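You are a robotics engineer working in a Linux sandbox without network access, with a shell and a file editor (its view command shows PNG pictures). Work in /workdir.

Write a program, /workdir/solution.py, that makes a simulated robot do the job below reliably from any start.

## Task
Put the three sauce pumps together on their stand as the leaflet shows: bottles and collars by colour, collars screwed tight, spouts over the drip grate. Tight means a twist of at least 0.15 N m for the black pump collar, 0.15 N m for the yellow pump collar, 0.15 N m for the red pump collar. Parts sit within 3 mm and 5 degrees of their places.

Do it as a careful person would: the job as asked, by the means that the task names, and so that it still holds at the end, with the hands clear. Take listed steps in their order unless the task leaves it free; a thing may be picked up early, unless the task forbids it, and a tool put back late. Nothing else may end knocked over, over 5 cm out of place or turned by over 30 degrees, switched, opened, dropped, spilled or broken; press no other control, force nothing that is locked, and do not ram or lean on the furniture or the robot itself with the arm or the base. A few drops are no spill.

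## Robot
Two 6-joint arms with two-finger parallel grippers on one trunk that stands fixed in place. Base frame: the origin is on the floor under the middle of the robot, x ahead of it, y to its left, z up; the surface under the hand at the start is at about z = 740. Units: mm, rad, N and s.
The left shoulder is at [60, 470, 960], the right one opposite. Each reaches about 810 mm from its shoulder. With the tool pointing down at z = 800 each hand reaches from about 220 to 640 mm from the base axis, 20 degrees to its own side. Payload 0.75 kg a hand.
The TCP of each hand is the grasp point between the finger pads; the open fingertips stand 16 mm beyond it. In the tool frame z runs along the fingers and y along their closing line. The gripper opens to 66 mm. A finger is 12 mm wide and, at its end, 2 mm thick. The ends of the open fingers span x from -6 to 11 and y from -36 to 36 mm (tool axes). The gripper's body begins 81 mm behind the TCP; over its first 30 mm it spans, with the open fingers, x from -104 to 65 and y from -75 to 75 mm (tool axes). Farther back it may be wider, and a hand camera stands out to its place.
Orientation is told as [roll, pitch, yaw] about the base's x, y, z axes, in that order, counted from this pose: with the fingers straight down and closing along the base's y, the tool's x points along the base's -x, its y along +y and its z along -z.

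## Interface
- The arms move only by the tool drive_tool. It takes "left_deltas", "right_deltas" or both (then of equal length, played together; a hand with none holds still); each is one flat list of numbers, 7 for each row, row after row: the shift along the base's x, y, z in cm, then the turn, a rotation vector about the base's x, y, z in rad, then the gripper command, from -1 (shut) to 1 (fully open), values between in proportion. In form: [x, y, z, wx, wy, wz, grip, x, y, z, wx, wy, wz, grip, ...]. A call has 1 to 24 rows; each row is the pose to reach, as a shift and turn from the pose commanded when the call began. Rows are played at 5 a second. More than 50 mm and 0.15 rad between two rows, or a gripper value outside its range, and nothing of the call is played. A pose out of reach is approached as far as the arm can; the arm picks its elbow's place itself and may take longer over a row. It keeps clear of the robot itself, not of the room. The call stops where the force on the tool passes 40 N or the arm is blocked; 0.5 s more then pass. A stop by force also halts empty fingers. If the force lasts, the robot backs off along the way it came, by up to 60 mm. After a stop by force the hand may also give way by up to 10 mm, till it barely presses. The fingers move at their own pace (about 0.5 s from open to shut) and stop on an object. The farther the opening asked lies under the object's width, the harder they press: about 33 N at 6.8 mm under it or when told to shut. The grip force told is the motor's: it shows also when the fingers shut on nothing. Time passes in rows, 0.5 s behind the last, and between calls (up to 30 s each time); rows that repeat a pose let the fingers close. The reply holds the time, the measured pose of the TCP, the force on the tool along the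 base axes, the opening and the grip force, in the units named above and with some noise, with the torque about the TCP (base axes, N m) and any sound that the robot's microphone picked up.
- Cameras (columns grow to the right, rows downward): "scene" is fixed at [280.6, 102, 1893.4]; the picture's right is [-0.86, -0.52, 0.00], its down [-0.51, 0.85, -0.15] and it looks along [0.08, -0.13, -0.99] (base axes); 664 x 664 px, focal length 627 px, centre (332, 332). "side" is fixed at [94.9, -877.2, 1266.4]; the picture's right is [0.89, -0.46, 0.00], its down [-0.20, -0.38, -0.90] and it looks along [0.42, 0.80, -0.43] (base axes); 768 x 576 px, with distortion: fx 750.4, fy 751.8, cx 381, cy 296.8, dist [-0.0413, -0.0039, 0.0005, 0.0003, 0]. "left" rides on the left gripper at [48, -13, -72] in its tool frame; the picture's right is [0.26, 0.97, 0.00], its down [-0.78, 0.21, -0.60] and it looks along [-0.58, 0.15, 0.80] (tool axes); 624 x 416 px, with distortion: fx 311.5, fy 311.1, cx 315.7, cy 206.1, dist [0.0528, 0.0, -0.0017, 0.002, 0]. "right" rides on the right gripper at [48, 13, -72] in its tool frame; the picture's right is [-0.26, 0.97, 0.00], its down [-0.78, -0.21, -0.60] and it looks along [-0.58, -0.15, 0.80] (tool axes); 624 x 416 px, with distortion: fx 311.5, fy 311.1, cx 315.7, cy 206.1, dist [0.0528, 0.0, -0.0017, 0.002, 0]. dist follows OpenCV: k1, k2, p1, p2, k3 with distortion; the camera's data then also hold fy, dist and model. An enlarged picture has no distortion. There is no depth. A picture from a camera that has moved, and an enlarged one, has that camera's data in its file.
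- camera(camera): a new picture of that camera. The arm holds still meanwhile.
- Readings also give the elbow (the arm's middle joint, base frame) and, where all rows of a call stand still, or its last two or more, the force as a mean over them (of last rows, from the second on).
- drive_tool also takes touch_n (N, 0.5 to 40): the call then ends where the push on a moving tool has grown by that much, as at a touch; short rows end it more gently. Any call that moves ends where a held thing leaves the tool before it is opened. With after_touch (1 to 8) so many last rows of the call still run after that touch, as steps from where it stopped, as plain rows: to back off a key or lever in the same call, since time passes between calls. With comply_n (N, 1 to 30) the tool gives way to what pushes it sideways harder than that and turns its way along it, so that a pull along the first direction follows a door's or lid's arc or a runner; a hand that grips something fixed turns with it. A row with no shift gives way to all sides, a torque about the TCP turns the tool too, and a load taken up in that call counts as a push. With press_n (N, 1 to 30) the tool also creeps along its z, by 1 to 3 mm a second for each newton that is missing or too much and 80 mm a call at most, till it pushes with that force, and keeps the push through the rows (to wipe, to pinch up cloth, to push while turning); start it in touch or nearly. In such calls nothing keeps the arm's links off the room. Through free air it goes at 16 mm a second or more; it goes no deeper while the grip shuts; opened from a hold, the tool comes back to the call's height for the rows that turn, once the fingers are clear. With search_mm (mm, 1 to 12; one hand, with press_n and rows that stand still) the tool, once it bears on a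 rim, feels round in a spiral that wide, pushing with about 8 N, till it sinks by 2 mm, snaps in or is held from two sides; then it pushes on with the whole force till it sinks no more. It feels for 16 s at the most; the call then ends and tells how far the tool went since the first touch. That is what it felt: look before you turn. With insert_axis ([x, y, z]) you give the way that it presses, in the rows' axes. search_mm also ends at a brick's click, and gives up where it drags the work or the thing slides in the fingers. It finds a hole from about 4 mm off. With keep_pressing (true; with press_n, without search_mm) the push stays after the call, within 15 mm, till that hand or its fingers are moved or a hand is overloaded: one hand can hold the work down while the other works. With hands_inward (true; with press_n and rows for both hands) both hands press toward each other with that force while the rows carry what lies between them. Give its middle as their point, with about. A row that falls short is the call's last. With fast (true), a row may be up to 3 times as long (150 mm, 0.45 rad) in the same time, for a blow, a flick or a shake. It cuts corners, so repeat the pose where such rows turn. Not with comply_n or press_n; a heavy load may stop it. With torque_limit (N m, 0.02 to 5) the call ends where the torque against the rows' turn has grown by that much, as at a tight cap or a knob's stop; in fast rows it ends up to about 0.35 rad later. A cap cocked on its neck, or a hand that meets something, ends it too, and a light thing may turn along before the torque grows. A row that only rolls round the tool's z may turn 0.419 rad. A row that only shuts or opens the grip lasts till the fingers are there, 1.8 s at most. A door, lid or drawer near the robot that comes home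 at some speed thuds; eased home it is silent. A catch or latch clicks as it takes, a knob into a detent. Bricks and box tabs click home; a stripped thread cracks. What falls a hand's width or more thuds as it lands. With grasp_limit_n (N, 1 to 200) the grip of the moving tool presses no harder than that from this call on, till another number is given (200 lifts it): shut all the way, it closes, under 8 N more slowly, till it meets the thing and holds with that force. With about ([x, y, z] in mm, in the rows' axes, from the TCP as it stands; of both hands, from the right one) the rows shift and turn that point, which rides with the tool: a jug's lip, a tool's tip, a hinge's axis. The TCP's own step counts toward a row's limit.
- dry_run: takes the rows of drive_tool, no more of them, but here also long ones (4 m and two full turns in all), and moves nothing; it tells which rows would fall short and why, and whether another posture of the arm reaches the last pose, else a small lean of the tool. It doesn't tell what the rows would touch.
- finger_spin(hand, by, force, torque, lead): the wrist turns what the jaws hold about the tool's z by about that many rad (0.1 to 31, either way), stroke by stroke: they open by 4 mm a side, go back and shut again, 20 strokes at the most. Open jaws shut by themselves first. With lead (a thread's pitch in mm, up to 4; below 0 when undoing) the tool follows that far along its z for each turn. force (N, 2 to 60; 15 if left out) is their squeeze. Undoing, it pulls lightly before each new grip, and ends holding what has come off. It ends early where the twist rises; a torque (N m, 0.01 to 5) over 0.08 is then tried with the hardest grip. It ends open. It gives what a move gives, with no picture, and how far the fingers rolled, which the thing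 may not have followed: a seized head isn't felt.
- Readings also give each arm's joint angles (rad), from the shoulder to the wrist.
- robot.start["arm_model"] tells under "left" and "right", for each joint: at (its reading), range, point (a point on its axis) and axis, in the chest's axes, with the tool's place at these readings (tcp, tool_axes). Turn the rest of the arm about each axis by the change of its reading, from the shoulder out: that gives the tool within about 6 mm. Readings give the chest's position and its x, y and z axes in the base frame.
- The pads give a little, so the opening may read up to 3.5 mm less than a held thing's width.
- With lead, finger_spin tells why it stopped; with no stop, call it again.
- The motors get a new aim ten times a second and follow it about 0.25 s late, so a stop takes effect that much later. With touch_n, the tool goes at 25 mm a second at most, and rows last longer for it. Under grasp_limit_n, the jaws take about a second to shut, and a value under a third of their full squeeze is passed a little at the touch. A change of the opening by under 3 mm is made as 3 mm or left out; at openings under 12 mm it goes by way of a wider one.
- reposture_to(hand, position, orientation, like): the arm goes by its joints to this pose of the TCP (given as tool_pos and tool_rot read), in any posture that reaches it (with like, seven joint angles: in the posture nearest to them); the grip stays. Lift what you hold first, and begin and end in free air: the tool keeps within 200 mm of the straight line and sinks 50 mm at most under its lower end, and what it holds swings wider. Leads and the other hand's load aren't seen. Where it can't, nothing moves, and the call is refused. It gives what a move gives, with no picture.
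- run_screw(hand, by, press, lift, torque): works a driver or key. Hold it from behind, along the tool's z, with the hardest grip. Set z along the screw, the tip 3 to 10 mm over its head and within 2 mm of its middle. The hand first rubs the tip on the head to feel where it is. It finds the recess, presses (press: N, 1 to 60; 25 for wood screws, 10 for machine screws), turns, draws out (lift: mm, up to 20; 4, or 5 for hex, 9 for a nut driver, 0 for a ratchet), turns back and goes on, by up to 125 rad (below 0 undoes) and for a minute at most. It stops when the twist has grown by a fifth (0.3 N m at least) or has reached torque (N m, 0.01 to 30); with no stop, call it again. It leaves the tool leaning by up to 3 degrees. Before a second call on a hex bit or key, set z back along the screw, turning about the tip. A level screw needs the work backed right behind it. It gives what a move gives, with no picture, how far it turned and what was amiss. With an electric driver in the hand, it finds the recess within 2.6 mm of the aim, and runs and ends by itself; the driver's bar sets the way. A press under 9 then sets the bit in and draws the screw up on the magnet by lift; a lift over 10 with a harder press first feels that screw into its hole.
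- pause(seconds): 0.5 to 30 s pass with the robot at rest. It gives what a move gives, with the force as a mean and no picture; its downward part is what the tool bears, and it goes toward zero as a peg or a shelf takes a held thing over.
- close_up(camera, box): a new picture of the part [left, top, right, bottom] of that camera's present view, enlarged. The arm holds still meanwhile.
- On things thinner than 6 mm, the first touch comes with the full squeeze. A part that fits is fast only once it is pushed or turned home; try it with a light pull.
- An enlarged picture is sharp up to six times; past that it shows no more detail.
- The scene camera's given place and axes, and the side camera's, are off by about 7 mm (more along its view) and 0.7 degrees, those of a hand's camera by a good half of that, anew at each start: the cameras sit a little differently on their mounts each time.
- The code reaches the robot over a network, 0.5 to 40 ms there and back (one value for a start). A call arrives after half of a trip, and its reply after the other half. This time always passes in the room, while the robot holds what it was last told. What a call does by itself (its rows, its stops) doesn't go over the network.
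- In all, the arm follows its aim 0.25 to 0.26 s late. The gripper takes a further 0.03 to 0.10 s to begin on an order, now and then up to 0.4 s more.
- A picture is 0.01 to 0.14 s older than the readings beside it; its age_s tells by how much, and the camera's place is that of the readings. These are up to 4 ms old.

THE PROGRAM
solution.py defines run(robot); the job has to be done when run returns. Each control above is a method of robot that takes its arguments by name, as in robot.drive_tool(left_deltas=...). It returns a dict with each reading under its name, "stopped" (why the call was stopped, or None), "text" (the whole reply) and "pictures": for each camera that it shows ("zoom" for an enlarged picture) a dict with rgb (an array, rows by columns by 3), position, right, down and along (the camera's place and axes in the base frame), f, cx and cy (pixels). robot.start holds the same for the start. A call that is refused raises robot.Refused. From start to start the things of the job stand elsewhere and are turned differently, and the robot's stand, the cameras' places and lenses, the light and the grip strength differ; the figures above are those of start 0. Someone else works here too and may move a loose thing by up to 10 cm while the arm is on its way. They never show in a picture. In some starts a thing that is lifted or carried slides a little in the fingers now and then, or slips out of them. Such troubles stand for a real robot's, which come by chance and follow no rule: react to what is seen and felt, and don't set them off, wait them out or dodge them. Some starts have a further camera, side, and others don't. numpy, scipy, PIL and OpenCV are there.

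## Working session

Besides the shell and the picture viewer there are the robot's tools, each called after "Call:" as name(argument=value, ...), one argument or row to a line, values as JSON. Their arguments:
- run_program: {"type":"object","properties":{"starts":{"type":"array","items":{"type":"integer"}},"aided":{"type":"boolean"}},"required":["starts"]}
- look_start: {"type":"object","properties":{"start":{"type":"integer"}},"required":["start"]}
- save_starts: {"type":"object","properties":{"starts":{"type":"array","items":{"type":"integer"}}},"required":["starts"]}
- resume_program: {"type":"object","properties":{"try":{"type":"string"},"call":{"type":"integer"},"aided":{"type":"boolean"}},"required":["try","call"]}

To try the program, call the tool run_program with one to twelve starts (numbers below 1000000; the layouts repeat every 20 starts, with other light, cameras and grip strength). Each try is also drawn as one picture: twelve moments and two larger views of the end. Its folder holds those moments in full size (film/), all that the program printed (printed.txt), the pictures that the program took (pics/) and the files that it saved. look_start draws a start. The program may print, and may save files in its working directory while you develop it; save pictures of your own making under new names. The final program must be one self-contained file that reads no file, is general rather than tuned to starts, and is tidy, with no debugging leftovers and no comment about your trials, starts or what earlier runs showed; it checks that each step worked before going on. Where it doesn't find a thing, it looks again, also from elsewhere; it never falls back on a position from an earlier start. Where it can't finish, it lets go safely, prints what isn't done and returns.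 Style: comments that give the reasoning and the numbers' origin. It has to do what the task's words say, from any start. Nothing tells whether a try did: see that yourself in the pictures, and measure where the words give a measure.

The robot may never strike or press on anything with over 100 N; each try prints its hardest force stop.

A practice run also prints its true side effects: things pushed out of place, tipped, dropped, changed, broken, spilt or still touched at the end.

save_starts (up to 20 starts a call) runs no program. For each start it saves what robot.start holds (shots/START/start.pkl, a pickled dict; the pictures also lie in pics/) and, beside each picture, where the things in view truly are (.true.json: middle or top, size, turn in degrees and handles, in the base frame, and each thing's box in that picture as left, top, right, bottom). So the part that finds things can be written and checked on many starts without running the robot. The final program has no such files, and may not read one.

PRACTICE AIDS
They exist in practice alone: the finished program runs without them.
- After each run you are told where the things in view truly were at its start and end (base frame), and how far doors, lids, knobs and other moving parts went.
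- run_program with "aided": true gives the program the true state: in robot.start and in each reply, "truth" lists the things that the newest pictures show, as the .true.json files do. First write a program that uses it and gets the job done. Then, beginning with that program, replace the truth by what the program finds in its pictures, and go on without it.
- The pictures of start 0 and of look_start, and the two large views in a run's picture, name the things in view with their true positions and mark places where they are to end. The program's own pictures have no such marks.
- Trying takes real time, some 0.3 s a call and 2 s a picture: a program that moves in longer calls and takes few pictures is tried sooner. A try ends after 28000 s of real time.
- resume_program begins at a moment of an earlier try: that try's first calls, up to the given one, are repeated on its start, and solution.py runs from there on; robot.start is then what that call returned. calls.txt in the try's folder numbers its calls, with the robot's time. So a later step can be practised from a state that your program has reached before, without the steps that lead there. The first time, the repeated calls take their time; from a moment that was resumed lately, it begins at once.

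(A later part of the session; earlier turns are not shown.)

```bash
cd /workdir; cat src/g_planning.py; cat src/b_things.py
```

```text
# ---------------------------------------------------------------------------
# Choosing grasps, viewpoints and ways that keep clear of everything
# ---------------------------------------------------------------------------

APPROACH = 45.0  # the straight way in to a grasp and out of it

# Ways to look at a point: the distance as a multiple of the best one, the angle from the vertical, the
# bearing and the camera's roll. The point is put 0.3 rad above the picture's middle, clear of the fingers.
VIEWS = np.array([(far, lean, rz(bearing) @ ry(-lean) @ -Z, pose(R=rz(bearing) @ ry(-lean) @ frame(-Z, -Y) @ rz(roll) @ rx(-0.3)))
                  for far, lean, bearing, roll
                  in itertools.product((1, 1.25, 1.6, 2.1), np.arange(0.1, 1.4, 0.16), np.arange(0, 6.2, 0.26), (-0.7, 0, 0.7))],
                 [("far", float), ("lean", float), ("sight", float, 3), ("camera", float, (4, 4))])


@dataclasses.dataclass
class Plan:
    arm: Arm
    thing: Thing
    entry: np.ndarray   # the tool's pose in the thing's frame as the fingers go in,
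    grasp: np.ndarray   # and once they have closed
    width: float
    opening: float      # on the way in
    target: np.ndarray  # the thing's pose at the end
    cost: float


def sample(costs, count):
    """The indices of so many of the finite costs: most of the cheapest, and ever fewer of the dearer."""
    order = np.argsort(costs)[:np.isfinite(costs).sum()]
    return order if len(order) <= count else order[np.unique(np.int_(np.linspace(0, 1, count) ** 2 * (len(order) - 1)))]


class Planner:
    def __init__(self, world, arms):
        self.world, self.arms = world, arms
        self.mishaps = 0  # in the present step,
        self.detours = 0  # and how often a part has been laid down anew in it

    def whim(self, *features):
        """After mishaps, a smooth random cost over the options, so that the next try goes otherwise."""
        setbacks = self.mishaps + max(self.detours - 1, 0)
        chance, features = np.random.default_rng([self.mishaps, setbacks]), np.concatenate(features, -1)
        return 0.2 * min(setbacks, 4) * (1 + np.sin(features @ chance.normal(0, 2, features.shape[-1]) + chance.uniform(0, 2 * np.pi)))

    def other(self, arm):
        return next(a for a in self.arms.values() if a is not arm)

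    def obstacles(self, *but):
        return [*self.world.shapes(*but), (TRUNK, np.eye(4))]

    def hand_fits(self, arm, tool, opening, obstacles, care=1.0):
        """With full care the fingers come no nearer than 1 mm, and the rest of the arm, which nothing
        watches, no nearer than 8 mm. With half of it the fingers may graze."""
        forearm, near = links(arm.base, posture(arm.base, tool))[0], 3 * care - 2
        return (clearance(fingers(tool, opening), obstacles, near) >= near
                and clearance([(PALM, tool), (ARM_TUBE, forearm)], obstacles, 8 * care) >= 8 * care)

    def effort(self, arm, tools, widths, obstacles, lift=APPROACH, care=1.0):
        """What it costs to have the hand about these widths at these poses: strain, tilt, and a closing
        line that is not level. It is infinite where the hand does not fit, or the arm could not draw back and lift."""
        q = posture(arm.base, tools)
        cost = (strain(q, 0.16 * care - 0.04) + 0.5 * np.arccos(np.clip(-tools[..., 2, 2], -1, 1)) ** 2 + 3 * np.abs(tools[..., 2, 1])
                + self.whim(tools[..., :3, 2], tools[..., :3, 1] / 2))
        good = np.isfinite(cost)
        for others in backed(tools, APPROACH), shifted(tools, Z * lift):
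            p = posture(arm.base, others[good])
            good[good] = workable(p, 0.16 * care - 0.08) & (np.abs(p - q[good]).max(-1) < 1.3 - 0.4 * care)
        good[good] = may_fit(tools[good], np.broadcast_to(widths, good.shape)[good] + 4.5, obstacles, 3 * care - 2)
        return np.where(good, cost, np.inf)

    def opening_for(self, arm, thing, T, tool, grasp, width, spread, care):
        """The widest opening at which the hand gets in to a thing that lies at T; None if there is none,
        or if the closing fingers, or the thing as they turn it, would meet something else."""
        around, own = self.obstacles(thing), [(thing.kind.body, T)]
        lying = clearance([(thing.shape, T)], around, 0)
        if self.hand_fits(arm, tool, width, around, care) and clearance([(thing.shape, tool @ inverse(grasp))], around, 0) > lying - 2:
            for spare in 10, 7, 1.5 + 3 * care:
                opening = min(spread + 2 * spare, OPEN)
                if all(self.hand_fits(arm, backed(tool, back), opening, around + own, care) for back in (0, 12, 28, APPROACH)):
                    return opening
        return None

    def room_at(self, arm, thing, target, grasp, width, care):
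        """Whether the hand can set the thing down there, open and draw back."""
        around, tool = self.obstacles(thing), target @ grasp
        return all(self.hand_fits(arm, T, min(width + (4.5 if thing.kind in LONG else 8), OPEN), around, care)
                   for T in (tool, backed(tool, 20), backed(tool, APPROACH), shifted(tool, Z * APPROACH)))

    def ways_in(self, kind, T, daring):
        """Grasps of a thing that lies at T: the tool's poses on the way in, and in the thing's frame once the
        fingers have closed, the width then and the spread before, and the costs. Daring adds the odd grips,
        and draws random variants: pointed between the steps, up to 3 mm off the middle of the pads, and up
        to 60 degrees askew, so that the closing fingers (14 mm wide) turn the thing."""
        grasps, widths, costs = kind.grasps(daring)
        if not daring:
            return T @ grasps, grasps, widths, widths, costs
        chance = np.random.default_rng([self.mishaps, self.detours])
        some = chance.integers(len(grasps), size=min(60 * len(grasps), 60000))
        lean, aside, twist = chance.uniform(-1, 1, (3, len(some))) * [[0.09], [3], [rad(60)]]
        twist *= chance.random(len(some)) < 0.6
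        grasps = backed(grasps[some], -12)
        grasps[:, :3, :3] = grasps[:, :3, :3] @ Rotation.from_rotvec(np.outer(lean, Y)).as_matrix()
        grasps = shifted(grasps, grasps[:, :3, 0] * aside[:, None])
        tools = T @ grasps
        tools[:, :3, :3] = Rotation.from_rotvec(np.outer(twist, Z)).as_matrix() @ tools[:, :3, :3]
        spreads = (widths[some] + 14 * np.abs(np.sin(twist))) / np.cos(twist)
        costs = np.where(spreads < OPEN - 8, costs[some] + 2 * np.abs(twist) + np.abs(aside) / 6, np.inf)
        return backed(tools, 12), backed(grasps, 12), widths[some], spreads, costs

    def plan(self, thing, targets, lift=APPROACH, extra=0.0, start=None, daring=False, care=1.0):
        """The cheapest way to take a thing and bring it to one of these poses from lift above; extra
        is a cost for each of them. None if there is no way."""
        start, around = thing.T if start is None else start, self.obstacles(thing)
        tools, grasps, widths, spreads, own = self.ways_in(thing.kind, start, daring)
        options, extra = [], np.broadcast_to(extra, len(targets))
        targets, extra = targets[np.isfinite(extra)], extra[np.isfinite(extra)]
        for arm in self.arms.values():
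            picks = self.effort(arm, tools, spreads, around, care=care) + own + self.whim(grasps[:, :3, 3] / 30)
            chosen = sample(picks, 150000 // (len(targets) + 1))
            costs = picks[chosen, None] + self.effort(arm, targets @ grasps[chosen, None], widths[chosen, None], around, lift) + extra
            options += [(row[k], arm, g, k) for g, row in zip(chosen, costs) for k in np.argsort(row)[:6] if row[k] < np.inf]
        openings, best, checks = {}, None, 0
        for cost, arm, g, k in sorted(options, key=lambda option: option[0]):
            if (best and cost > best.cost) or checks > (150 if best else 600):
                break
            if (arm, g) not in openings:
                openings[arm, g] = self.opening_for(arm, thing, start, tools[g], grasps[g], widths[g], spreads[g], care)
                checks += 1
            if (opening := openings[arm, g]) is None:
                continue
            cost += 0.12 * (min(spreads[g] + 20, OPEN) - opening)
            if not best or cost < best.cost:
                checks += 1
                if self.room_at(arm, thing, targets[k], grasps[g], widths[g], 1.0):
                    best = Plan(arm, thing, inverse(start) @ tools[g], grasps[g], widths[g], opening, targets[k], cost)
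        return best

    def best_target(self, arm, targets, lift, extra=0.0):
        """Which of these poses the hand best brings its load to as it is held; None if it can to none."""
        for care in 1.0, 0.5:
            costs = self.effort(arm, targets @ arm.grasp, arm.width, self.obstacles(arm.load), lift, care) + extra
            for k in sample(costs, 200):
                if self.room_at(arm, arm.load, targets[k], arm.grasp, arm.width, care):
                    return targets[k]
        return None

    def stops(self, thing, rests, keep_out=()):
        """Poses in which a thing can be left on the table or the plain board, and their costs: it needs 20 mm of
        room all round and is best off with 45, and near is better than far. Room is read off a map with cells of 5 mm."""
        world = self.world
        corner, size = world.front @ pose([*BARE[0], 0]), np.ptp(BARE, axis=0)
        free = np.pad(np.ones(np.int_(size / 5) - 2, np.uint8), 1)
        for shape, T in [*world.shapes(thing), *keep_out]:
            for hull in shape.hulls:
                outline = cv2.convexHull(np.int32(apply(inverse(corner) @ T, hull.points)[:, 1::-1] / 5).copy())
                cv2.drawContours(free, [outline], 0, 0, 1 if shape is BOARD.shape else cv2.FILLED)
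        places = apply(corner, block(np.arange(0, size[0], 25), np.arange(0, size[1], 25), [2]))
        places = places[world.in_sight(places)]
        if world.board.T is not None:
            places[:, 2] += 8 * (BOARD.shape.distance(apply(inverse(world.board.T), places)) < 0)
        lies = np.array([levelled(thing.kind, T) for up in rests for T in resting(thing.kind, up, (0, 0), rad(10 if thing.shape.radius > 100 else 20), True)])
        poses = np.concatenate([shifted(lies, place - Z * TABLE) for place in places])
        local = inverse(corner) @ poses
        points = thing.shape.skin[::len(thing.shape.skin) // 60] @ local[:, :2, :3].transpose(0, 2, 1) + local[:, None, :2, 3]
        i, j = np.clip(np.int_(points / 5), 0, np.subtract(free.shape, 1)).T
        room = 5 * cv2.distanceTransform(free, cv2.DIST_L2, 3)[i, j].min(0)
        costs = np.where(room < 20, np.inf, np.maximum(45 - room, 0) / 25 + norm(poses[:, :3, 3] - thing.middle, axis=1) / 1000)
        # Those that both hands can reach are few, and get a sample of their own.
        shared = np.all([norm((poses[:, :3, 3] - arm.base)[:, :2], axis=1) < 680 for arm in self.arms.values()], 0)
        ranks = costs + self.whim(poses[:, :2, 3] / 100)
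        chosen = np.union1d(sample(ranks, 900), sample(np.where(shared, ranks, np.inf), 900))
        if not len(chosen):
            raise Trouble(f"there is no room to set the {thing.name} down")
        return poses[chosen], costs[chosen]

    def plan_by_table(self, thing, targets, lift, keep_out=()):
        """A way to set a thing down on the table so that it can then be brought to one of the targets,
        with as little daring as it takes. Failing that, or with no targets, so that it is easy to take."""
        kind, around = thing.kind, self.obstacles(thing)
        stops, costs = self.stops(thing, kind.rests[:kind.flat], keep_out)
        grasps, widths, own = kind.grasps()
        easy, onward = np.full((2, len(stops)), np.inf)
        for arm in self.arms.values():
            ends = own if targets is None else own + self.effort(arm, targets @ grasps[:, None], widths[:, None], around, lift).min(1)
            for least, bases in (easy, own), (onward, ends):
                some = sample(bases, 200)
                picks = self.effort(arm, shifted(stops, Z * -2)[:, None] @ grasps[some], widths[some], around) + bases[some]
                np.minimum(least, picks.min(1, initial=np.inf), out=least)
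        ventures = dict(), dict(daring=True), dict(daring=True, care=0.5)
        # How a round thing is turned about its axis makes no other stop.
        weights = [50 * bool(kind.symmetry), 50 * bool(kind.symmetry), 50, 1]
        for venture in ventures:
            fallback = None
            for _ in range(5):
                plan = self.plan(thing, stops, extra=costs + onward, **venture)
                if plan is None:
                    break
                start = shifted(plan.target, Z * -2)
                if targets is None or self.plan(thing, targets, lift, start=start):
                    return plan
                fallback = fallback or (self.plan(thing, targets, lift, start=start, care=0.5) and plan)
                onward[np.abs((stops - plan.target) * weights).max((1, 2)) < 40] = np.inf
            if fallback:
                return fallback
        # Else elsewhere; a thing that is upside down is best laid on its side, from where it can be stood up.
        costs += easy - stops[:, 2, 2] + 2 * (norm((stops - thing.T)[:, :2, 3], axis=1) < 60)
        return next(filter(None, (self.plan(thing, stops, extra=costs, **venture) for venture in ventures)), None)

    def direct(self, part, targets, lift):
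        """A way to bring a part as it lies; with half the margins once it has been laid down for that."""
        return self.plan(part, targets, lift) or (self.plan(part, targets, lift, care=0.5) if self.detours else None)

    def hindrance(self, thing, keep_out):
        """The nearest loose part without which a hand could take a thing."""
        others = [part for part in self.world.parts if part is not thing and part.T is not None and not part.fitted]
        for other in sorted(others, key=lambda part: norm(part.middle - thing.middle) - part.shape.radius)[:3]:
            with supposing(other, None):
                helps = self.plan_by_table(thing, None, 0, keep_out)
            if helps and self.plan_by_table(other, None, 0, keep_out):
                return other
        raise Trouble(f"no hand can take the {thing.name} as it lies")

    def viewpoint(self, arm, marks, distance, slant, across=None, unlike=(), but=None, steep=False):
        """A posture from which the hand's camera sees most of these points, and its cost: from about
        this distance and angle from the vertical, and 45 degrees or more from the directions unlike.
        With across it is at right angles to that direction if it can be, and beside the other arm.
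        A steep one is as near to the vertical as the views come."""
        point, other = marks.mean(0), self.other(arm).body()
        loads, beside = [a.load for a in self.arms.values()], other * (across is not None)
        obstacles, screens = self.obstacles(*loads), self.world.shapes(*loads, but) + other[:4]
        far, lean, sights = VIEWS["far"], VIEWS["lean"], VIEWS["sight"]
        tools = shifted(VIEWS["camera"], point - sights * distance * far[:, None]) @ inverse(arm.mount)
        q = posture(arm.base, tools)
        costs = strain(q) + 1.5 * far + 1.5 * np.abs(lean - slant) + 0.25 * np.abs(q - arm.q).max(1) + self.whim(sights)
        costs += sum(17 * np.maximum(sights @ direction - 0.7, 0) for direction in unlike)
        costs[steep & (lean > lean.min())] = np.inf
        if across is not None:
            costs += 2.5 * (sights @ across) ** 2
        best = None, np.inf
        for k in np.argsort(np.nan_to_num(costs, nan=np.inf))[:700]:
            if not costs[k] < best[1]:
                break
            cost = costs[k] + 5 * hidden(marks, (tools[k] @ arm.mount)[:3, 3], screens).mean()
            if cost < best[1] and clearance(arm.body(q[k]), obstacles, 25) >= 25 and clearance(arm.body(q[k]), beside, 60) >= 60:
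                best = q[k], cost
        return best

    def route(self, arm, q, obstacles):
        """Corners of a clear way to a posture: straight if it can be, else lifted by the shoulder,
        else folded in between. It keeps 20 mm from everything, or failing that, as much as it can."""
        ends, tight = [arm.q, q], []
        margins = [clearance(arm.body(end), obstacles, 20) for end in ends]
        for rank, (level, fold) in enumerate([*itertools.product((0, 800, 860, 920, 980), [0]), *itertools.product((0, 860, 980), (0.5, 1))]):
            lows = [min(lowest(shape, T) for shape, T in arm.body(end)[1:]) for end in ends]
            first, last = (end - np.eye(6)[1] * min(max(level - low, 0) / norm(forward(0, end)[:2, 3]), 0.8) for end, low in zip(ends, lows))
            corners = [first, *[end + fold * (parked(arm.hand) - end) * [0, 1, 1, 0, 0, 0] for end in (first, last) if fold], last, q]
            path = along([arm.q, *corners])
            way = np.cumsum(norm(np.diff([forward(0, p)[:3, 3] for p in path], axis=0, prepend=[forward(0, arm.q)[:3, 3]]), axis=1))
            # Near its ends the way cannot be wider than they are.
            needed = np.minimum(20, np.minimum(margins[0] + 0.2 * way, margins[1] + 0.2 * (way[-1] - way)) - 2)
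            gaps = np.array([clearance(arm.body(p), obstacles, least) for p, least in zip(path, needed)])
            if np.all(gaps >= needed):
                return corners
            if gaps.min() > min(*margins, 8) - 4:
                tight.append(((needed - gaps).sum() + rank, corners))
        return min(tight, key=lambda option: option[0])[1] if tight else None

    def travel(self, arm, q):
        """Go to a posture, after parking the other arm if it is in the way."""
        other = self.other(arm)
        corners = self.route(arm, q, self.obstacles(arm.load))
        if corners is None:
            raise NoWay(f"no clear way for the {arm.hand} arm")
        if any(clearance(arm.body(p), other.body(), 35, 0) < 35 for p in along([arm.q, *corners])):
            if other.load:
                corners = self.route(arm, q, self.obstacles(arm.load, other.load) + other.body())
            else:
                self.park(other)
        if corners is None:
            raise NoWay(f"no way for the {arm.hand} arm past the other")
        arm.make_sure()
        arm.follow(corners)

    def park(self, *arms):
        """Where no way is clear by the model, the arm is lifted first."""
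        moves = {}
        for arm in arms:
            if np.abs(arm.q - parked(arm.hand)).max() > 0.1:
                corners = self.route(arm, parked(arm.hand), self.obstacles(arm.load) + self.other(arm).body())
                moves[arm] = corners or [arm.q - np.eye(6)[1] * 0.4, parked(arm.hand)]
        if moves:
            follow_together(moves)


def along(corners):
    """Joint vectors between these corners, so close that no part of the hand moves more than 25 mm."""
    reach = np.array([650, 650, 500, 220, 220, 120])
    return [q for a, b in zip(corners, corners[1:]) for q in np.linspace(a, b, 2 + int(norm((b - a) * reach) / 25))[1:]]


# ---------------------------------------------------------------------------
# The things of the job, with the sizes measured in enlarged pictures of them.
# Each has its origin under its middle, and z up as it stands when fitted.
# ---------------------------------------------------------------------------

ROUND = [rz(a) @ Y for a in np.arange(36) * np.pi / 18]  # closing lines across something round


class Kind:
    """symmetry is how often the shape repeats in a turn about z (0: it is round).
    A rest is a direction of the thing that may point up as it lies about; odd rests are rarer.
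    The first rests, flat in number, are those on the bare table.
    A grip is a point, the closing lines through it, the width there, how far the fingertips
    go beyond the point, and a cost. Odd grips only serve to lay a thing down better.
    seat is the height of the fitted thing over the table, mouth how far above that it meets
    the opening that it goes into, and entry how deep it must be in before it is let go.
    The landmark is the part of the shape whose edges are trusted in a close look, the token a
    part that the thing it goes into cannot be mistaken for, and the body what fingers meet."""

    def __init__(self, name, shape, symmetry, rests, odd_rests=(), grips=(), odd_grips=(), flat=1, seat=0.0, mouth=0.0, entry=0.0,
                 landmark=None, token=None, body=None):
        self.name, self.shape, self.symmetry, self.rests, self.odd_rests = name, shape, symmetry, rests, odd_rests
        self.landmark, self.token, self.body = landmark or shape, token or shape, body or shape
        self.grips, self.odd_grips = grips, odd_grips
        self.flat, self.seat, self.mouth, self.entry = flat, seat, mouth, entry

    @functools.cache
    def grasps(self, odd=False):
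        """The tool's poses in the thing's frame, pointed in steps of 10 degrees about each closing
        line, and for each of them the width and the cost. Those are left out in which the
        hand would meet another part of the thing first."""
        poses, numbers, own = [], [], [(self.body, np.eye(4))]
        for point, lines, width, depth, cost in [*self.grips, *self.odd_grips * odd]:
            for a in np.arange(36) * np.pi / 18:
                for y in lines:
                    R = frame(y, Z if abs(y[2]) < 0.9 else Y)[:, [1, 2, 0]] @ ry(a)
                    T = pose(point + R @ (Z * depth - TIP), R)
                    if self.symmetry or lines is not ROUND or y is lines[0]:  # else it is the same all round
                        free = clearance(gripper(T, width + 1), own, 0, -np.inf) >= 0
                    if free:
                        poses.append(T)
                        numbers.append((width, cost))
        return np.array(poses), *np.transpose(numbers)

    def turns(self, free=False):
        """The turns about z that leave it as it is; if free, any."""
        count = 18 if free or not self.symmetry else self.symmetry
        turns = np.array([pose(R=rz(2 * np.pi * k / count)) for k in range(count)])
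        if self.shape.ribbed:  # a spring may also go in end for end
            return np.vstack([turns, turns @ pose(2 * self.shape.middle, rx(np.pi))])
        return turns


def by_rim(radius, z, thickness, depth, cost):
    """Grips all round a disc, with the fingers on its two faces."""
    return [(line * radius + Z * z, [Z, -Z], thickness, depth, cost) for line in ROUND[::2]]


def leaning(*degrees):
    return [ry(rad(d)) @ Z for d in degrees]


POCKETS = {"black": (-85, 28.5), "yellow": (0, 28.5), "red": (85, 28.5)}  # as on the leaflet and the labels
PLATE, BLOCK_TOP, GUTTER_Y, NECK_TOP = 6.0, 34.0, -43.5, 108.0
PITCH, THREAD = 3.0, 6.0  # a collar laid on its neck goes down 6 mm in two turns

# The plate and the gutter's frame are bright metal, whose highlights shift their edges.
_block = slab(PLATE, BLOCK_TOP, (128, 37), 5, (0, 28.5))
_pockets = [ring(BLOCK_TOP, 4.7, (28, 28), at) for at in POCKETS.values()]
_frame = [block((-114.5, 114.5), (GUTTER_Y + 19 * s, GUTTER_Y + 21.5 * s), (PLATE, 10)) for s in (1, -1)]
_frame += [block((112 * s, 114.5 * s), (GUTTER_Y - 19, GUTTER_Y + 19), (PLATE, 10)) for s in (1, -1)]
_walls = [block((-128, 128), ys, (PLATE, BLOCK_TOP)) for ys in ((-8.5, 0.5), (56.5, 65.5))]
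_walls += [block(xs, (0, 57), (PLATE, BLOCK_TOP)) for xs in ((-128, -113), (-57, -28), (28, 57), (113, 128))]
_plate = block((-130, 130), (-67, 67), (0, PLATE))
STAND = Kind("stand", Shape([_plate, _block, *_frame], _pockets), 1, [Z],
             grips=[((x, y, z), [X, -X], 29, 4, (z - 24) / 10 + abs(y - 28.5) / 50)
                    for x in (-42.5, 42.5) for y in (17, 28.5, 40) for z in (24, 28)],
             landmark=Shape([_block], _pockets), body=Shape([_plate, *_walls, *_frame]))

# The gutter's long edges fit anywhere along its length; only its ends tell where it is.
_gutter = functools.partial(Shape, [np.vstack([ring(0, 2, (110.1, 17.1)), slab(1, 16, (111, 18), 3), ring(17, 2, (110.1, 17.1))])],
                            [ring(17, 1.5, (108.4, 15.4))], blur=0.4)
GUTTER = Kind("gutter", _gutter(), 2, [Z], [Y],
              [((0, 0, 13), [Y, -Y], 36, 3.5, 0)],
              [((x, 0, z), lines, width, 2.5, 0.5 + abs(x) / 50) for x in (-35, 0, 35)
               for z, lines, width in ((13, [Y, -Y], 36), (4, [Y, -Y], 36), (8.5, [Z, -Z], 17))],
              seat=PLATE, mouth=4, entry=3.5, landmark=_gutter(sides=0.3), token=_gutter(sides=0))

_knob, _holes = slab(3, 21, (12, 4), 1.2), [ring(3, 6, at=(28 * k, 0)) for k in (-3, -2, -1, 1, 2, 3)]
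GRATE = Kind("grate", Shape([slab(0, 3, (107, 14), 3), _knob], _holes), 2, [Z], [(0, 0.87, -0.5), (0, 0.42, 0.9)],
             [((0, 0, 13), [Y, -Y], 10, 5, 0)], [((0, 0, 14), [X, -X], 24, 3, 0.5)],
             seat=PLATE + 12, mouth=5, entry=3, token=Shape([_knob], _holes))

BOTTLE = Kind("bottle", Shape(
    [np.vstack([ring(0, 6.5, (25, 25)), slab(2.5, 81.5, (27.5, 27.5), 8), ring(84.5, 8, (22, 22))]),
     lathe((82, 14.5), (102, 14.5))], [ring(102, 10.75)]), 4, [Z, X],
    [rz(a) @ up for up in leaning(10) for a in np.arange(8) * np.pi / 4] + leaning(84, 96),
    [((0, 0, 68), [X, Y, -X, -Y], 55, 6, 0), ((0, 0, 94), ROUND, 29, 5, 0.6)],
    [((0, 0, z), [X, Y, -X, -Y], 55, 4, 0.5) for z in (30, 50, 74)], flat=2, seat=PLATE, mouth=28, entry=12)

_flange, _bore = lathe((90, 13.5), (93, 13.5)), [ring(93, 6.65)]
FLANGE = Shape([_flange], _bore)
BARREL = Kind("barrel", Shape([lathe((0, 4), (50, 4)), lathe((50, 4), (56, 10), (90, 10)), _flange], _bore),
              0, leaning(86, 0, 55, 120), leaning(25, 40, 70, 103, 135, 150, 180),
              [((0, 0, z), ROUND, 20, 4.5, (76 - z) / 30) for z in (66, 71, 76)] + [((0, 0, 91.5), ROUND, 27, 7, 0.5)],
              [((0, 0, z), ROUND, 8, 2, 0.5 + (42 - z) / 40) for z in (15, 30, 42)] + [((0, 0, z), ROUND, 20, 1.5, 0.5) for z in (61, 72)]
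              + by_rim(12.5, 91.5, 3, 1.3, 2),
              seat=NECK_TOP - 90, mouth=90, entry=55)

SPRING = Kind("spring", Shape([lathe((0, 4.5), (0.5, 5.5), (1.5, 6), (20.5, 6), (21.5, 5.5), (22, 4.5))], ribbed=True), 0, [Z, X],
              leaning(45), [((0, 0, z), ROUND, 12, depth, cost) for z in (5.5, 16.5) for depth, cost in ((3.5, 0), (1, 0.4))],
              [((0, 0, 11), [Z, -Z], 22, 2, 0.5), ((0, 0, 11), ROUND, 12, 1, 0.3)], flat=2, seat=NECK_TOP + 3 - 33, mouth=33, entry=5,
              landmark=Shape([lathe((0, 5.4), (0.6, 6), (21.4, 6), (22, 5.4))], [ring(0, 4.7), ring(22, 4.7)], blur=0.3))

COLLAR = Kind("collar", Shape([lathe((0, 18.6), (17, 18.6)), lathe((17, 9.7), (24, 9.7))],
                              [ring(24, 6.5), ring(0, 15)]), 0, [Z], [X, -Z, *leaning(15)],
              [((0, 0, 10), ROUND, 37.2, 5, 0)], [((0, 0, 21), ROUND, 19.4, 2, 0.5)], seat=NECK_TOP + 3 - 14, mouth=14, entry=7)

COLLAR_FROM_ABOVE = Shape([lathe((0, 18.1), (17, 18.1)), lathe((17, 9.7), (24, 9.7))], blur=0.25)  # its flutes blur into this

# The spout points along -y, as it does on the stand.
_stem, _cap = lathe((0, 4.8), (1.2, 6), (45.3, 6)), lathe((45.3, 11.8), (46.5, 13), (58.8, 13), (60, 11.8))
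_spout = [rod((0, -10, 52.3), (0, -62, 52.3), 3.4), rod((0, -62, 52.3), (0, -69.4, 43.4), 3.4)]
CAP, SPOUT, CAP_FACE = Shape([_cap], blur=0.25), Shape(_spout, blur=0.25), Shape([lathe((59.9, 11), (60, 11))])
HEAD = Kind("head", Shape([_stem, _cap, *_spout], blur=0.25), 1, [(1, 0.15, 0.15), (-1, 0.15, 0.15), Z],
            [d for d in itertools.product((-1, 0, 1), repeat=3) if any(d)],
            [((0, 0, 53), [rz(rad(a)) @ x for a in (0, -15, 15, -30, 30) for x in (X, -X)], 26, 5, 0)]
            + [((0, 0, z), ROUND, 12, 3.5, 0.3 + (34 - z) / 30) for z in (22, 26, 30, 34)]
            + [((0, y, 52.3), [rx(np.pi / 2) @ line for line in ROUND], 6.8, 3, 0.9) for y in (-28, -42)],
            by_rim(10, 52.6, 14.7, 2.5, 0.7),
            flat=2, seat=SPRING.seat + 22, mouth=21, entry=6)

LONG = GUTTER, GRATE

BOARD = Kind("board", Shape([slab(0, 8, (160, 135), 14.5)]), 2, [Z])

_rails = ((90, 15, 38, 4.3), (20, 15, 30, 6.4), (-109, 12.5, 12, 6.4))  # x, half width, top, holes' radius
RACK = Kind("rack", Shape(
    [slab(0, 8, (160, 135), 14.5)] + [block((x - w, x + w), (-115, 115), (8, top)) for x, w, top, _ in _rails],
    [ring(top, r, at=(x, y)) for x, _, top, r in _rails for y in (-85, 0, 85)]), 1, [Z])

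# An A3 sheet that leans back at 60 degrees on a prop; the origin is the middle of its foot.
LEAFLET = Kind("leaflet", Shape([np.vstack([block((0, 220), (-220, 220), [0]), block([149], (-220, 220), [257])])]), 1, [Z])
```

```bash
cd /workdir; cat dev/lg.sh; cat dev/j1.py; cat dev/devtools.py | head -120; cat dev/off.py; ls runs | tail -14
```

```text
#!/bin/bash
# dev/lg.sh RUN from to [width] : compact log between two call numbers
awk -v a=$2 -v b=$3 '{n=substr($1,2)+0; if ($1 ~ /^\[/) keep=(n>=a && n<=b); if (keep) print}' /workdir/runs/$1/log.txt | grep -v -e '  register' -e '  locate' -e '  base' -e '  both' -e '  resync' -e '  miss' -e '  seated' | sed -e 's/ t[0-9]* c[0-9]*\]/]/' -e 's/  */ /g' | cut -c1-${4:-150}
_note2=note; _troubles=[]; CAP_CALLS=2400
def note(*w):
    _note2(*w)
    if w and w[0]=='TROUBLE':
        _troubles.append(str(w[2]))
        if not isinstance(w[2],Trouble) or len(_troubles)>22 or _troubles[-7:].count(str(w[2]))>5: raise KeyboardInterrupt
    if _robot and _robot.n>CAP_CALLS: raise KeyboardInterrupt
def run(robot):
    global CAP_CALLS
    job,_=begin(robot)
    try: job.do()
    except (Trouble,KeyboardInterrupt) as t: _note2('GIVEUP',t)
    CAP_CALLS=1e9
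    job.leave(); note('END',[(k.name,p) for k,p in job.open_steps()]); verdict(job)


# ---- dev only ----
import pickle, time, os, sys
class Rec:
    """Wraps the robot: logs calls, times and truth."""
    def __init__(self, robot):
        self._r=robot; self.start=robot.start; self.Refused=robot.Refused; self.n=0; self.log=open('trace.txt','a'); self.t=robot.start.get('t',0); self.truth=robot.start.get('truth')
    def __getattr__(self,name):
        f=getattr(self._r,name)
        def call(**kw):
            self.n+=1
            r=f(**kw)
            self.t=r.get('t',self.t)
            if r.get('truth'): self.truth=r['truth']
            extra=[l for l in r['text'].split('\n') if not l.startswith(('left_','right_','t:','chest','left joints allow','right joints allow'))]
            opts={k:(v if not k.endswith('deltas') else len(v)//7) for k,v in kw.items() if k not in('box','like','orientation')}
            hs=[h for h in SIDE if h+'_deltas' in kw or kw.get('hand')==h]
            st=' '.join(f"{h[0]}:{r[h+'_tool_pos']} F{r[h+'_wrist_force']} w{r[h+'_width']}" for h in hs if h+'_tool_pos' in r)
            self.log.write(f"#{self.n} t{self.t} {name} {opts} {st} {r['stopped'] or ''} {extra if name not in ('camera','close_up') else ''}\n"); self.log.flush()
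            return r
        return call
def plain(o):
    if isinstance(o,Picture): return {'__pic__':{k:plain(v) for k,v in o.__dict__.items() if k in ('T','focal','centre','rgb','size','motors','tool','hand','width','hands')}}
    if isinstance(o,dict): return {k:plain(v) for k,v in o.items()}
    if isinstance(o,(list,tuple)): return [plain(v) for v in o]
    return o
def unplain(o):
    if isinstance(o,dict) and '__pic__' in o:
        p=Picture.__new__(Picture); p.__dict__.update(o['__pic__']); p.blockers=[]; p.stripes={}; p.known=[]; p.covered=[]; p.white=None
        if hasattr(p,'K'): p.focal=p.K[0,0]; p.centre=p.K[:2,2]-.5+(.5*p.focal/311.5 if hasattr(p,'hand') else 0)
        if hasattr(p,'tool'): p.blockers=fingers(p.tool,p.width)
        return p
    if isinstance(o,dict): return {k:unplain(v) for k,v in o.items()}
    if isinstance(o,list): return [unplain(v) for v in o]
    return o
def save(name,obj):
    pickle.dump(plain(obj),open(name+'.pkl','wb'))
def load(f): return unplain(pickle.load(open(f,'rb')))
def cal_state(scene,arms): return dict(scene=scene.whole.T,**{h:(a.offsets,a.mount,a.told_mount) for h,a in arms.items()})
np.set_printoptions(precision=2,suppress=True,linewidth=170)

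_log=None; _shown=0; _robot=None
def note(*words):
    global _log
    if _log is None: _log=open('log.txt','a')
    print(f"[{_robot.n if _robot else 0} t{_robot.t if _robot else 0:.0f} c{time.process_time():.0f}]",*words,file=_log,flush=True)
def drawn(P,items,count=900):
    im=np.uint8(255*(P.rgb/255)**.8)
    for k,(s,T) in enumerate(items):
        pts,_=P.outline(s,T,[o for j,o in enumerate(items) if j!=k],count if k==0 else count//2)
        for u in P.pixels(pts): im[int(np.clip(round(u[1]),0,im.shape[0]-1)),int(np.clip(round(u[0]),0,im.shape[1]-1))]=(0,255,0) if k==0 else (0,200,255)
    return im
def show(name,pictures,shapes):
    global _shown
    _shown+=1; os.makedirs('show',exist_ok=True); tag=f'show/{_robot.n if _robot else 0:04d}_{name}'
    cv2.imwrite(tag+'.jpg',np.hstack([drawn(P,shapes) for P in pictures])[:,:,::-1],[cv2.IMWRITE_JPEG_QUALITY,90])
    pickle.dump(dict(pics=[(cv2.imencode('.png',P.rgb)[1],P.focal,P.centre,P.T,[(ALLSHAPES.index(s),T) for s,T in P.blockers]) for P in pictures],
                     shapes=[(ALLSHAPES.index(s),T) for s,T in shapes if s in ALLSHAPES],
                     world=[(ALLSHAPES.index(s),T) for s,T in _robot.job.world.shapes()] if _robot else []),open(tag+'.pkl','wb'))
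KINDS=[STAND,GUTTER,GRATE,BOTTLE,BARREL,SPRING,COLLAR,HEAD,BOARD,RACK,LEAFLET]
ALLSHAPES=[k.shape for k in KINDS]+FINGERS+[PALM,ARM_TUBE]+[k.landmark for k in KINDS]+[FLANGE]
def unshow(f):
    d=pickle.load(open(f,'rb')); g=lambda l:[(ALLSHAPES[i],T) for i,T in l]
    return [Picture(cv2.imdecode(b,1),f,c,T,g(bl)) for b,f,c,T,bl in d['pics']],g(d['shapes']),g(d['world'])
def checkpoint(job,name,**extra):
    w=job.world; os.makedirs('state',exist_ok=True)
    arms={h:{k:(w.things.index(v) if isinstance(v,Thing) else v) for k,v in a.__dict__.items() if k not in('robot','lens','reply')} for h,a in job.arms.items()}
    things=[{k:(bool(v) if k=='view' else v) for k,v in t.__dict__.items() if k not in('kind','shape')} for t in w.things]
    lens={h:(a.lens.focal,a.lens.centre,a.lens.size) for h,a in job.arms.items()}
    W=job.scene.whole
    pickle.dump(dict(arms=arms,things=things,lens=lens,front=w.front,scene=(W.focal,W.centre,W.size,W.T),extra=extra,truth=_robot.truth),open(f'state/{_robot.n:04d}_{name}.pkl','wb'))
    note('CHECKPOINT',name,_robot.n)
def restore(robot,f):
    d=pickle.load(open(f,'rb')); job=Job.__new__(Job); job.robot=robot
    blank=lambda f,c,size,T: Picture(np.zeros((size[1],size[0],3),np.uint8),f,c,T)
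    job.scene=SceneCamera.__new__(SceneCamera); job.scene.robot=robot; job.scene.whole=blank(*d['scene'])
    job.world=w=World(job.scene,d['things'][0]['T']); w.front=d['front']; w.stood=d['things'][1]['T']
    for t,s in zip(w.things,d['things']):
        t.__dict__.update({k:v for k,v in s.items() if k!='tint'})
        if 'turned' not in s:
            t.done=t.fitted and (t.kind is not HEAD or s.get('done',False))
            if not s.get('view'): t.score=0
    job.arms={}
    for h,s in d['arms'].items():
        a=job.arms[h]=Arm.__new__(Arm); a.__dict__.update(s); a.robot=robot; a.sure=s.get('sure',False); a.way=s.get('way',np.zeros(6)); a.held=s.get('held',0.0); a.lens=blank(*d['lens'][h],np.eye(4))
        a.reply=robot.start if robot else {'t':0}
        a.load=None if a.load is None else w.things[a.load]
    job.planner=Planner(w,job.arms)
    return job,d['extra']
def begin(robot,state=None):
    global _robot
    _robot=robot=Rec(robot)
    if state:
        robot.n=int(os.path.basename(state)[:4]); job,extra=restore(robot,state)
    else: job,extra=Job(robot),{}
    robot.job=job
    return job,extra

_note=note
def verdict(job):
    r=job.robot.camera(camera='scene')
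    if r.get('truth'): pickle.dump(r['truth'],open('end.pkl','wb'))
def note(*words):
    if words and words[0]=='TROUBLE':
        import traceback
        if not isinstance(words[2],Trouble): words+=(traceback.format_exc(),)
        else: words+=([f.name for f in traceback.extract_tb(words[2].__traceback__)][1:],)
    if words and words[0] in('sight','check') and _robot and _robot.truth:
        w=_robot.job.world; t={}
        S=[i for i in _robot.truth if i['name']=='sauce stand']
        key=words[1].split()[-1]
        if S: _robot.S=S[0]
        S=getattr(_robot,'S',None)
        if S:
            near=[i for i in _robot.truth if key in i['name'] and norm(np.subtract(i['centre'],S['centre'])[:2])<150]
            words+=('TRUE',[(np.round(rz(-rad(S['yaw']))@(np.subtract(i['centre'],[*S['centre'][:2],740])),1).tolist(),i['yaw']-S['yaw'],i['tilt']) for i in near],)
    _note(*words)
import sys,glob; sys.path.insert(0,'/workdir/dev')
from lib import *
import lib
lib.note=lambda *a:None
def state(run,call):
    fs=sorted(glob.glob(f'/workdir/runs/{run}/state/*.pkl')); f=[f for f in fs if int(os.path.basename(f)[:4])<=call][-1]
    job,e=restore(None,f); job.truth=pickle.load(open(f,'rb'))['truth']; return job,e
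def topview(job,extra=(),name='/workdir/pics/a.png',lo=(150,-650),hi=(900,700),s=1.0):
    im=np.full((int((hi[0]-lo[0])*s),int((hi[1]-lo[1])*s),3),255,np.uint8)
    for k,(sh,T) in enumerate([*job.world.shapes(),*extra]):
        for h in sh.hulls:
            p=apply(T,h.points); px=np.int32(np.c_[hi[1]-p[:,1],hi[0]-p[:,0]]*s)
            cv2.polylines(im,[cv2.convexHull(px)],True,(0,0,0) if k<len(job.world.shapes()) else (0,0,255))
    cv2.imwrite(name,im)
LAYOUTS=[f'050_start{40+k}' for k in range(10)]+[f'049_start{30+k}' for k in range(10)]
def truthname(t): return {'stand':'sauce stand','gutter':'drip gutter','grate':'drip grate','bottle':f'{t.colour} sauce bottle','collar':f'{t.colour} pump collar'}.get(t.kind.name,'pump '+t.kind.name)
def compare(job,truth):
    out=[]
    w=job.world; off=None
    for t in [w.stand,*w.parts]:
        c=[i for i in truth if i['name']==truthname(t)]
        if t.T is None: out.append((t.name,'lost')); continue
        if not c: continue
        i=min(c,key=lambda i:norm(np.subtract(i['centre'],t.middle)[:2])); d=np.subtract(i['centre'],t.middle); tilt=np.degrees(angle(t.T[:3,2],Z))
        if t.kind is SPRING: tilt=min(tilt,180-tilt); i=dict(i,tilt=min(i['tilt'],180-i['tilt']))
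        if norm(d[:2])>22 or abs(d[2])>7 or abs(tilt-i['tilt'])>14: out.append((t.name,np.round(d).tolist(),round(tilt),i['tilt'],round(float(t.score),2)))
    return out
LOOKS=[f'051_start{k}' for k in (60,61,62,65,67,69,73,74,75,77)]
def unpack(p):
    b,f,c,T,bl=p; return Picture(cv2.imdecode(b,1),f,c,T.copy(),[(ALLSHAPES[i],M) for i,M in bl])
def looks(run):
    job,_=state(run,999); d=pickle.load(open(f'/workdir/runs/{run}/looks.pkl','rb')); return job,d
def tile(ims,cols,size=(312,208),name='/workdir/pics/a.png'):
    ims=[cv2.resize(i if i.ndim==3 else np.dstack([i]*3),size,interpolation=cv2.INTER_AREA) for i in ims]
    while len(ims)%cols: ims.append(0*ims[0])
    cv2.imwrite(name,np.vstack([np.hstack(ims[k:k+cols]) for k in range(0,len(ims),cols)])[:,:,::-1])
055_start139
057_start142
058_start142
058_start143
058_start147
058_start149
058_start150
058_start151
058_start153
058_start154
058_start156
058_start157
058_start158
058_start159
```

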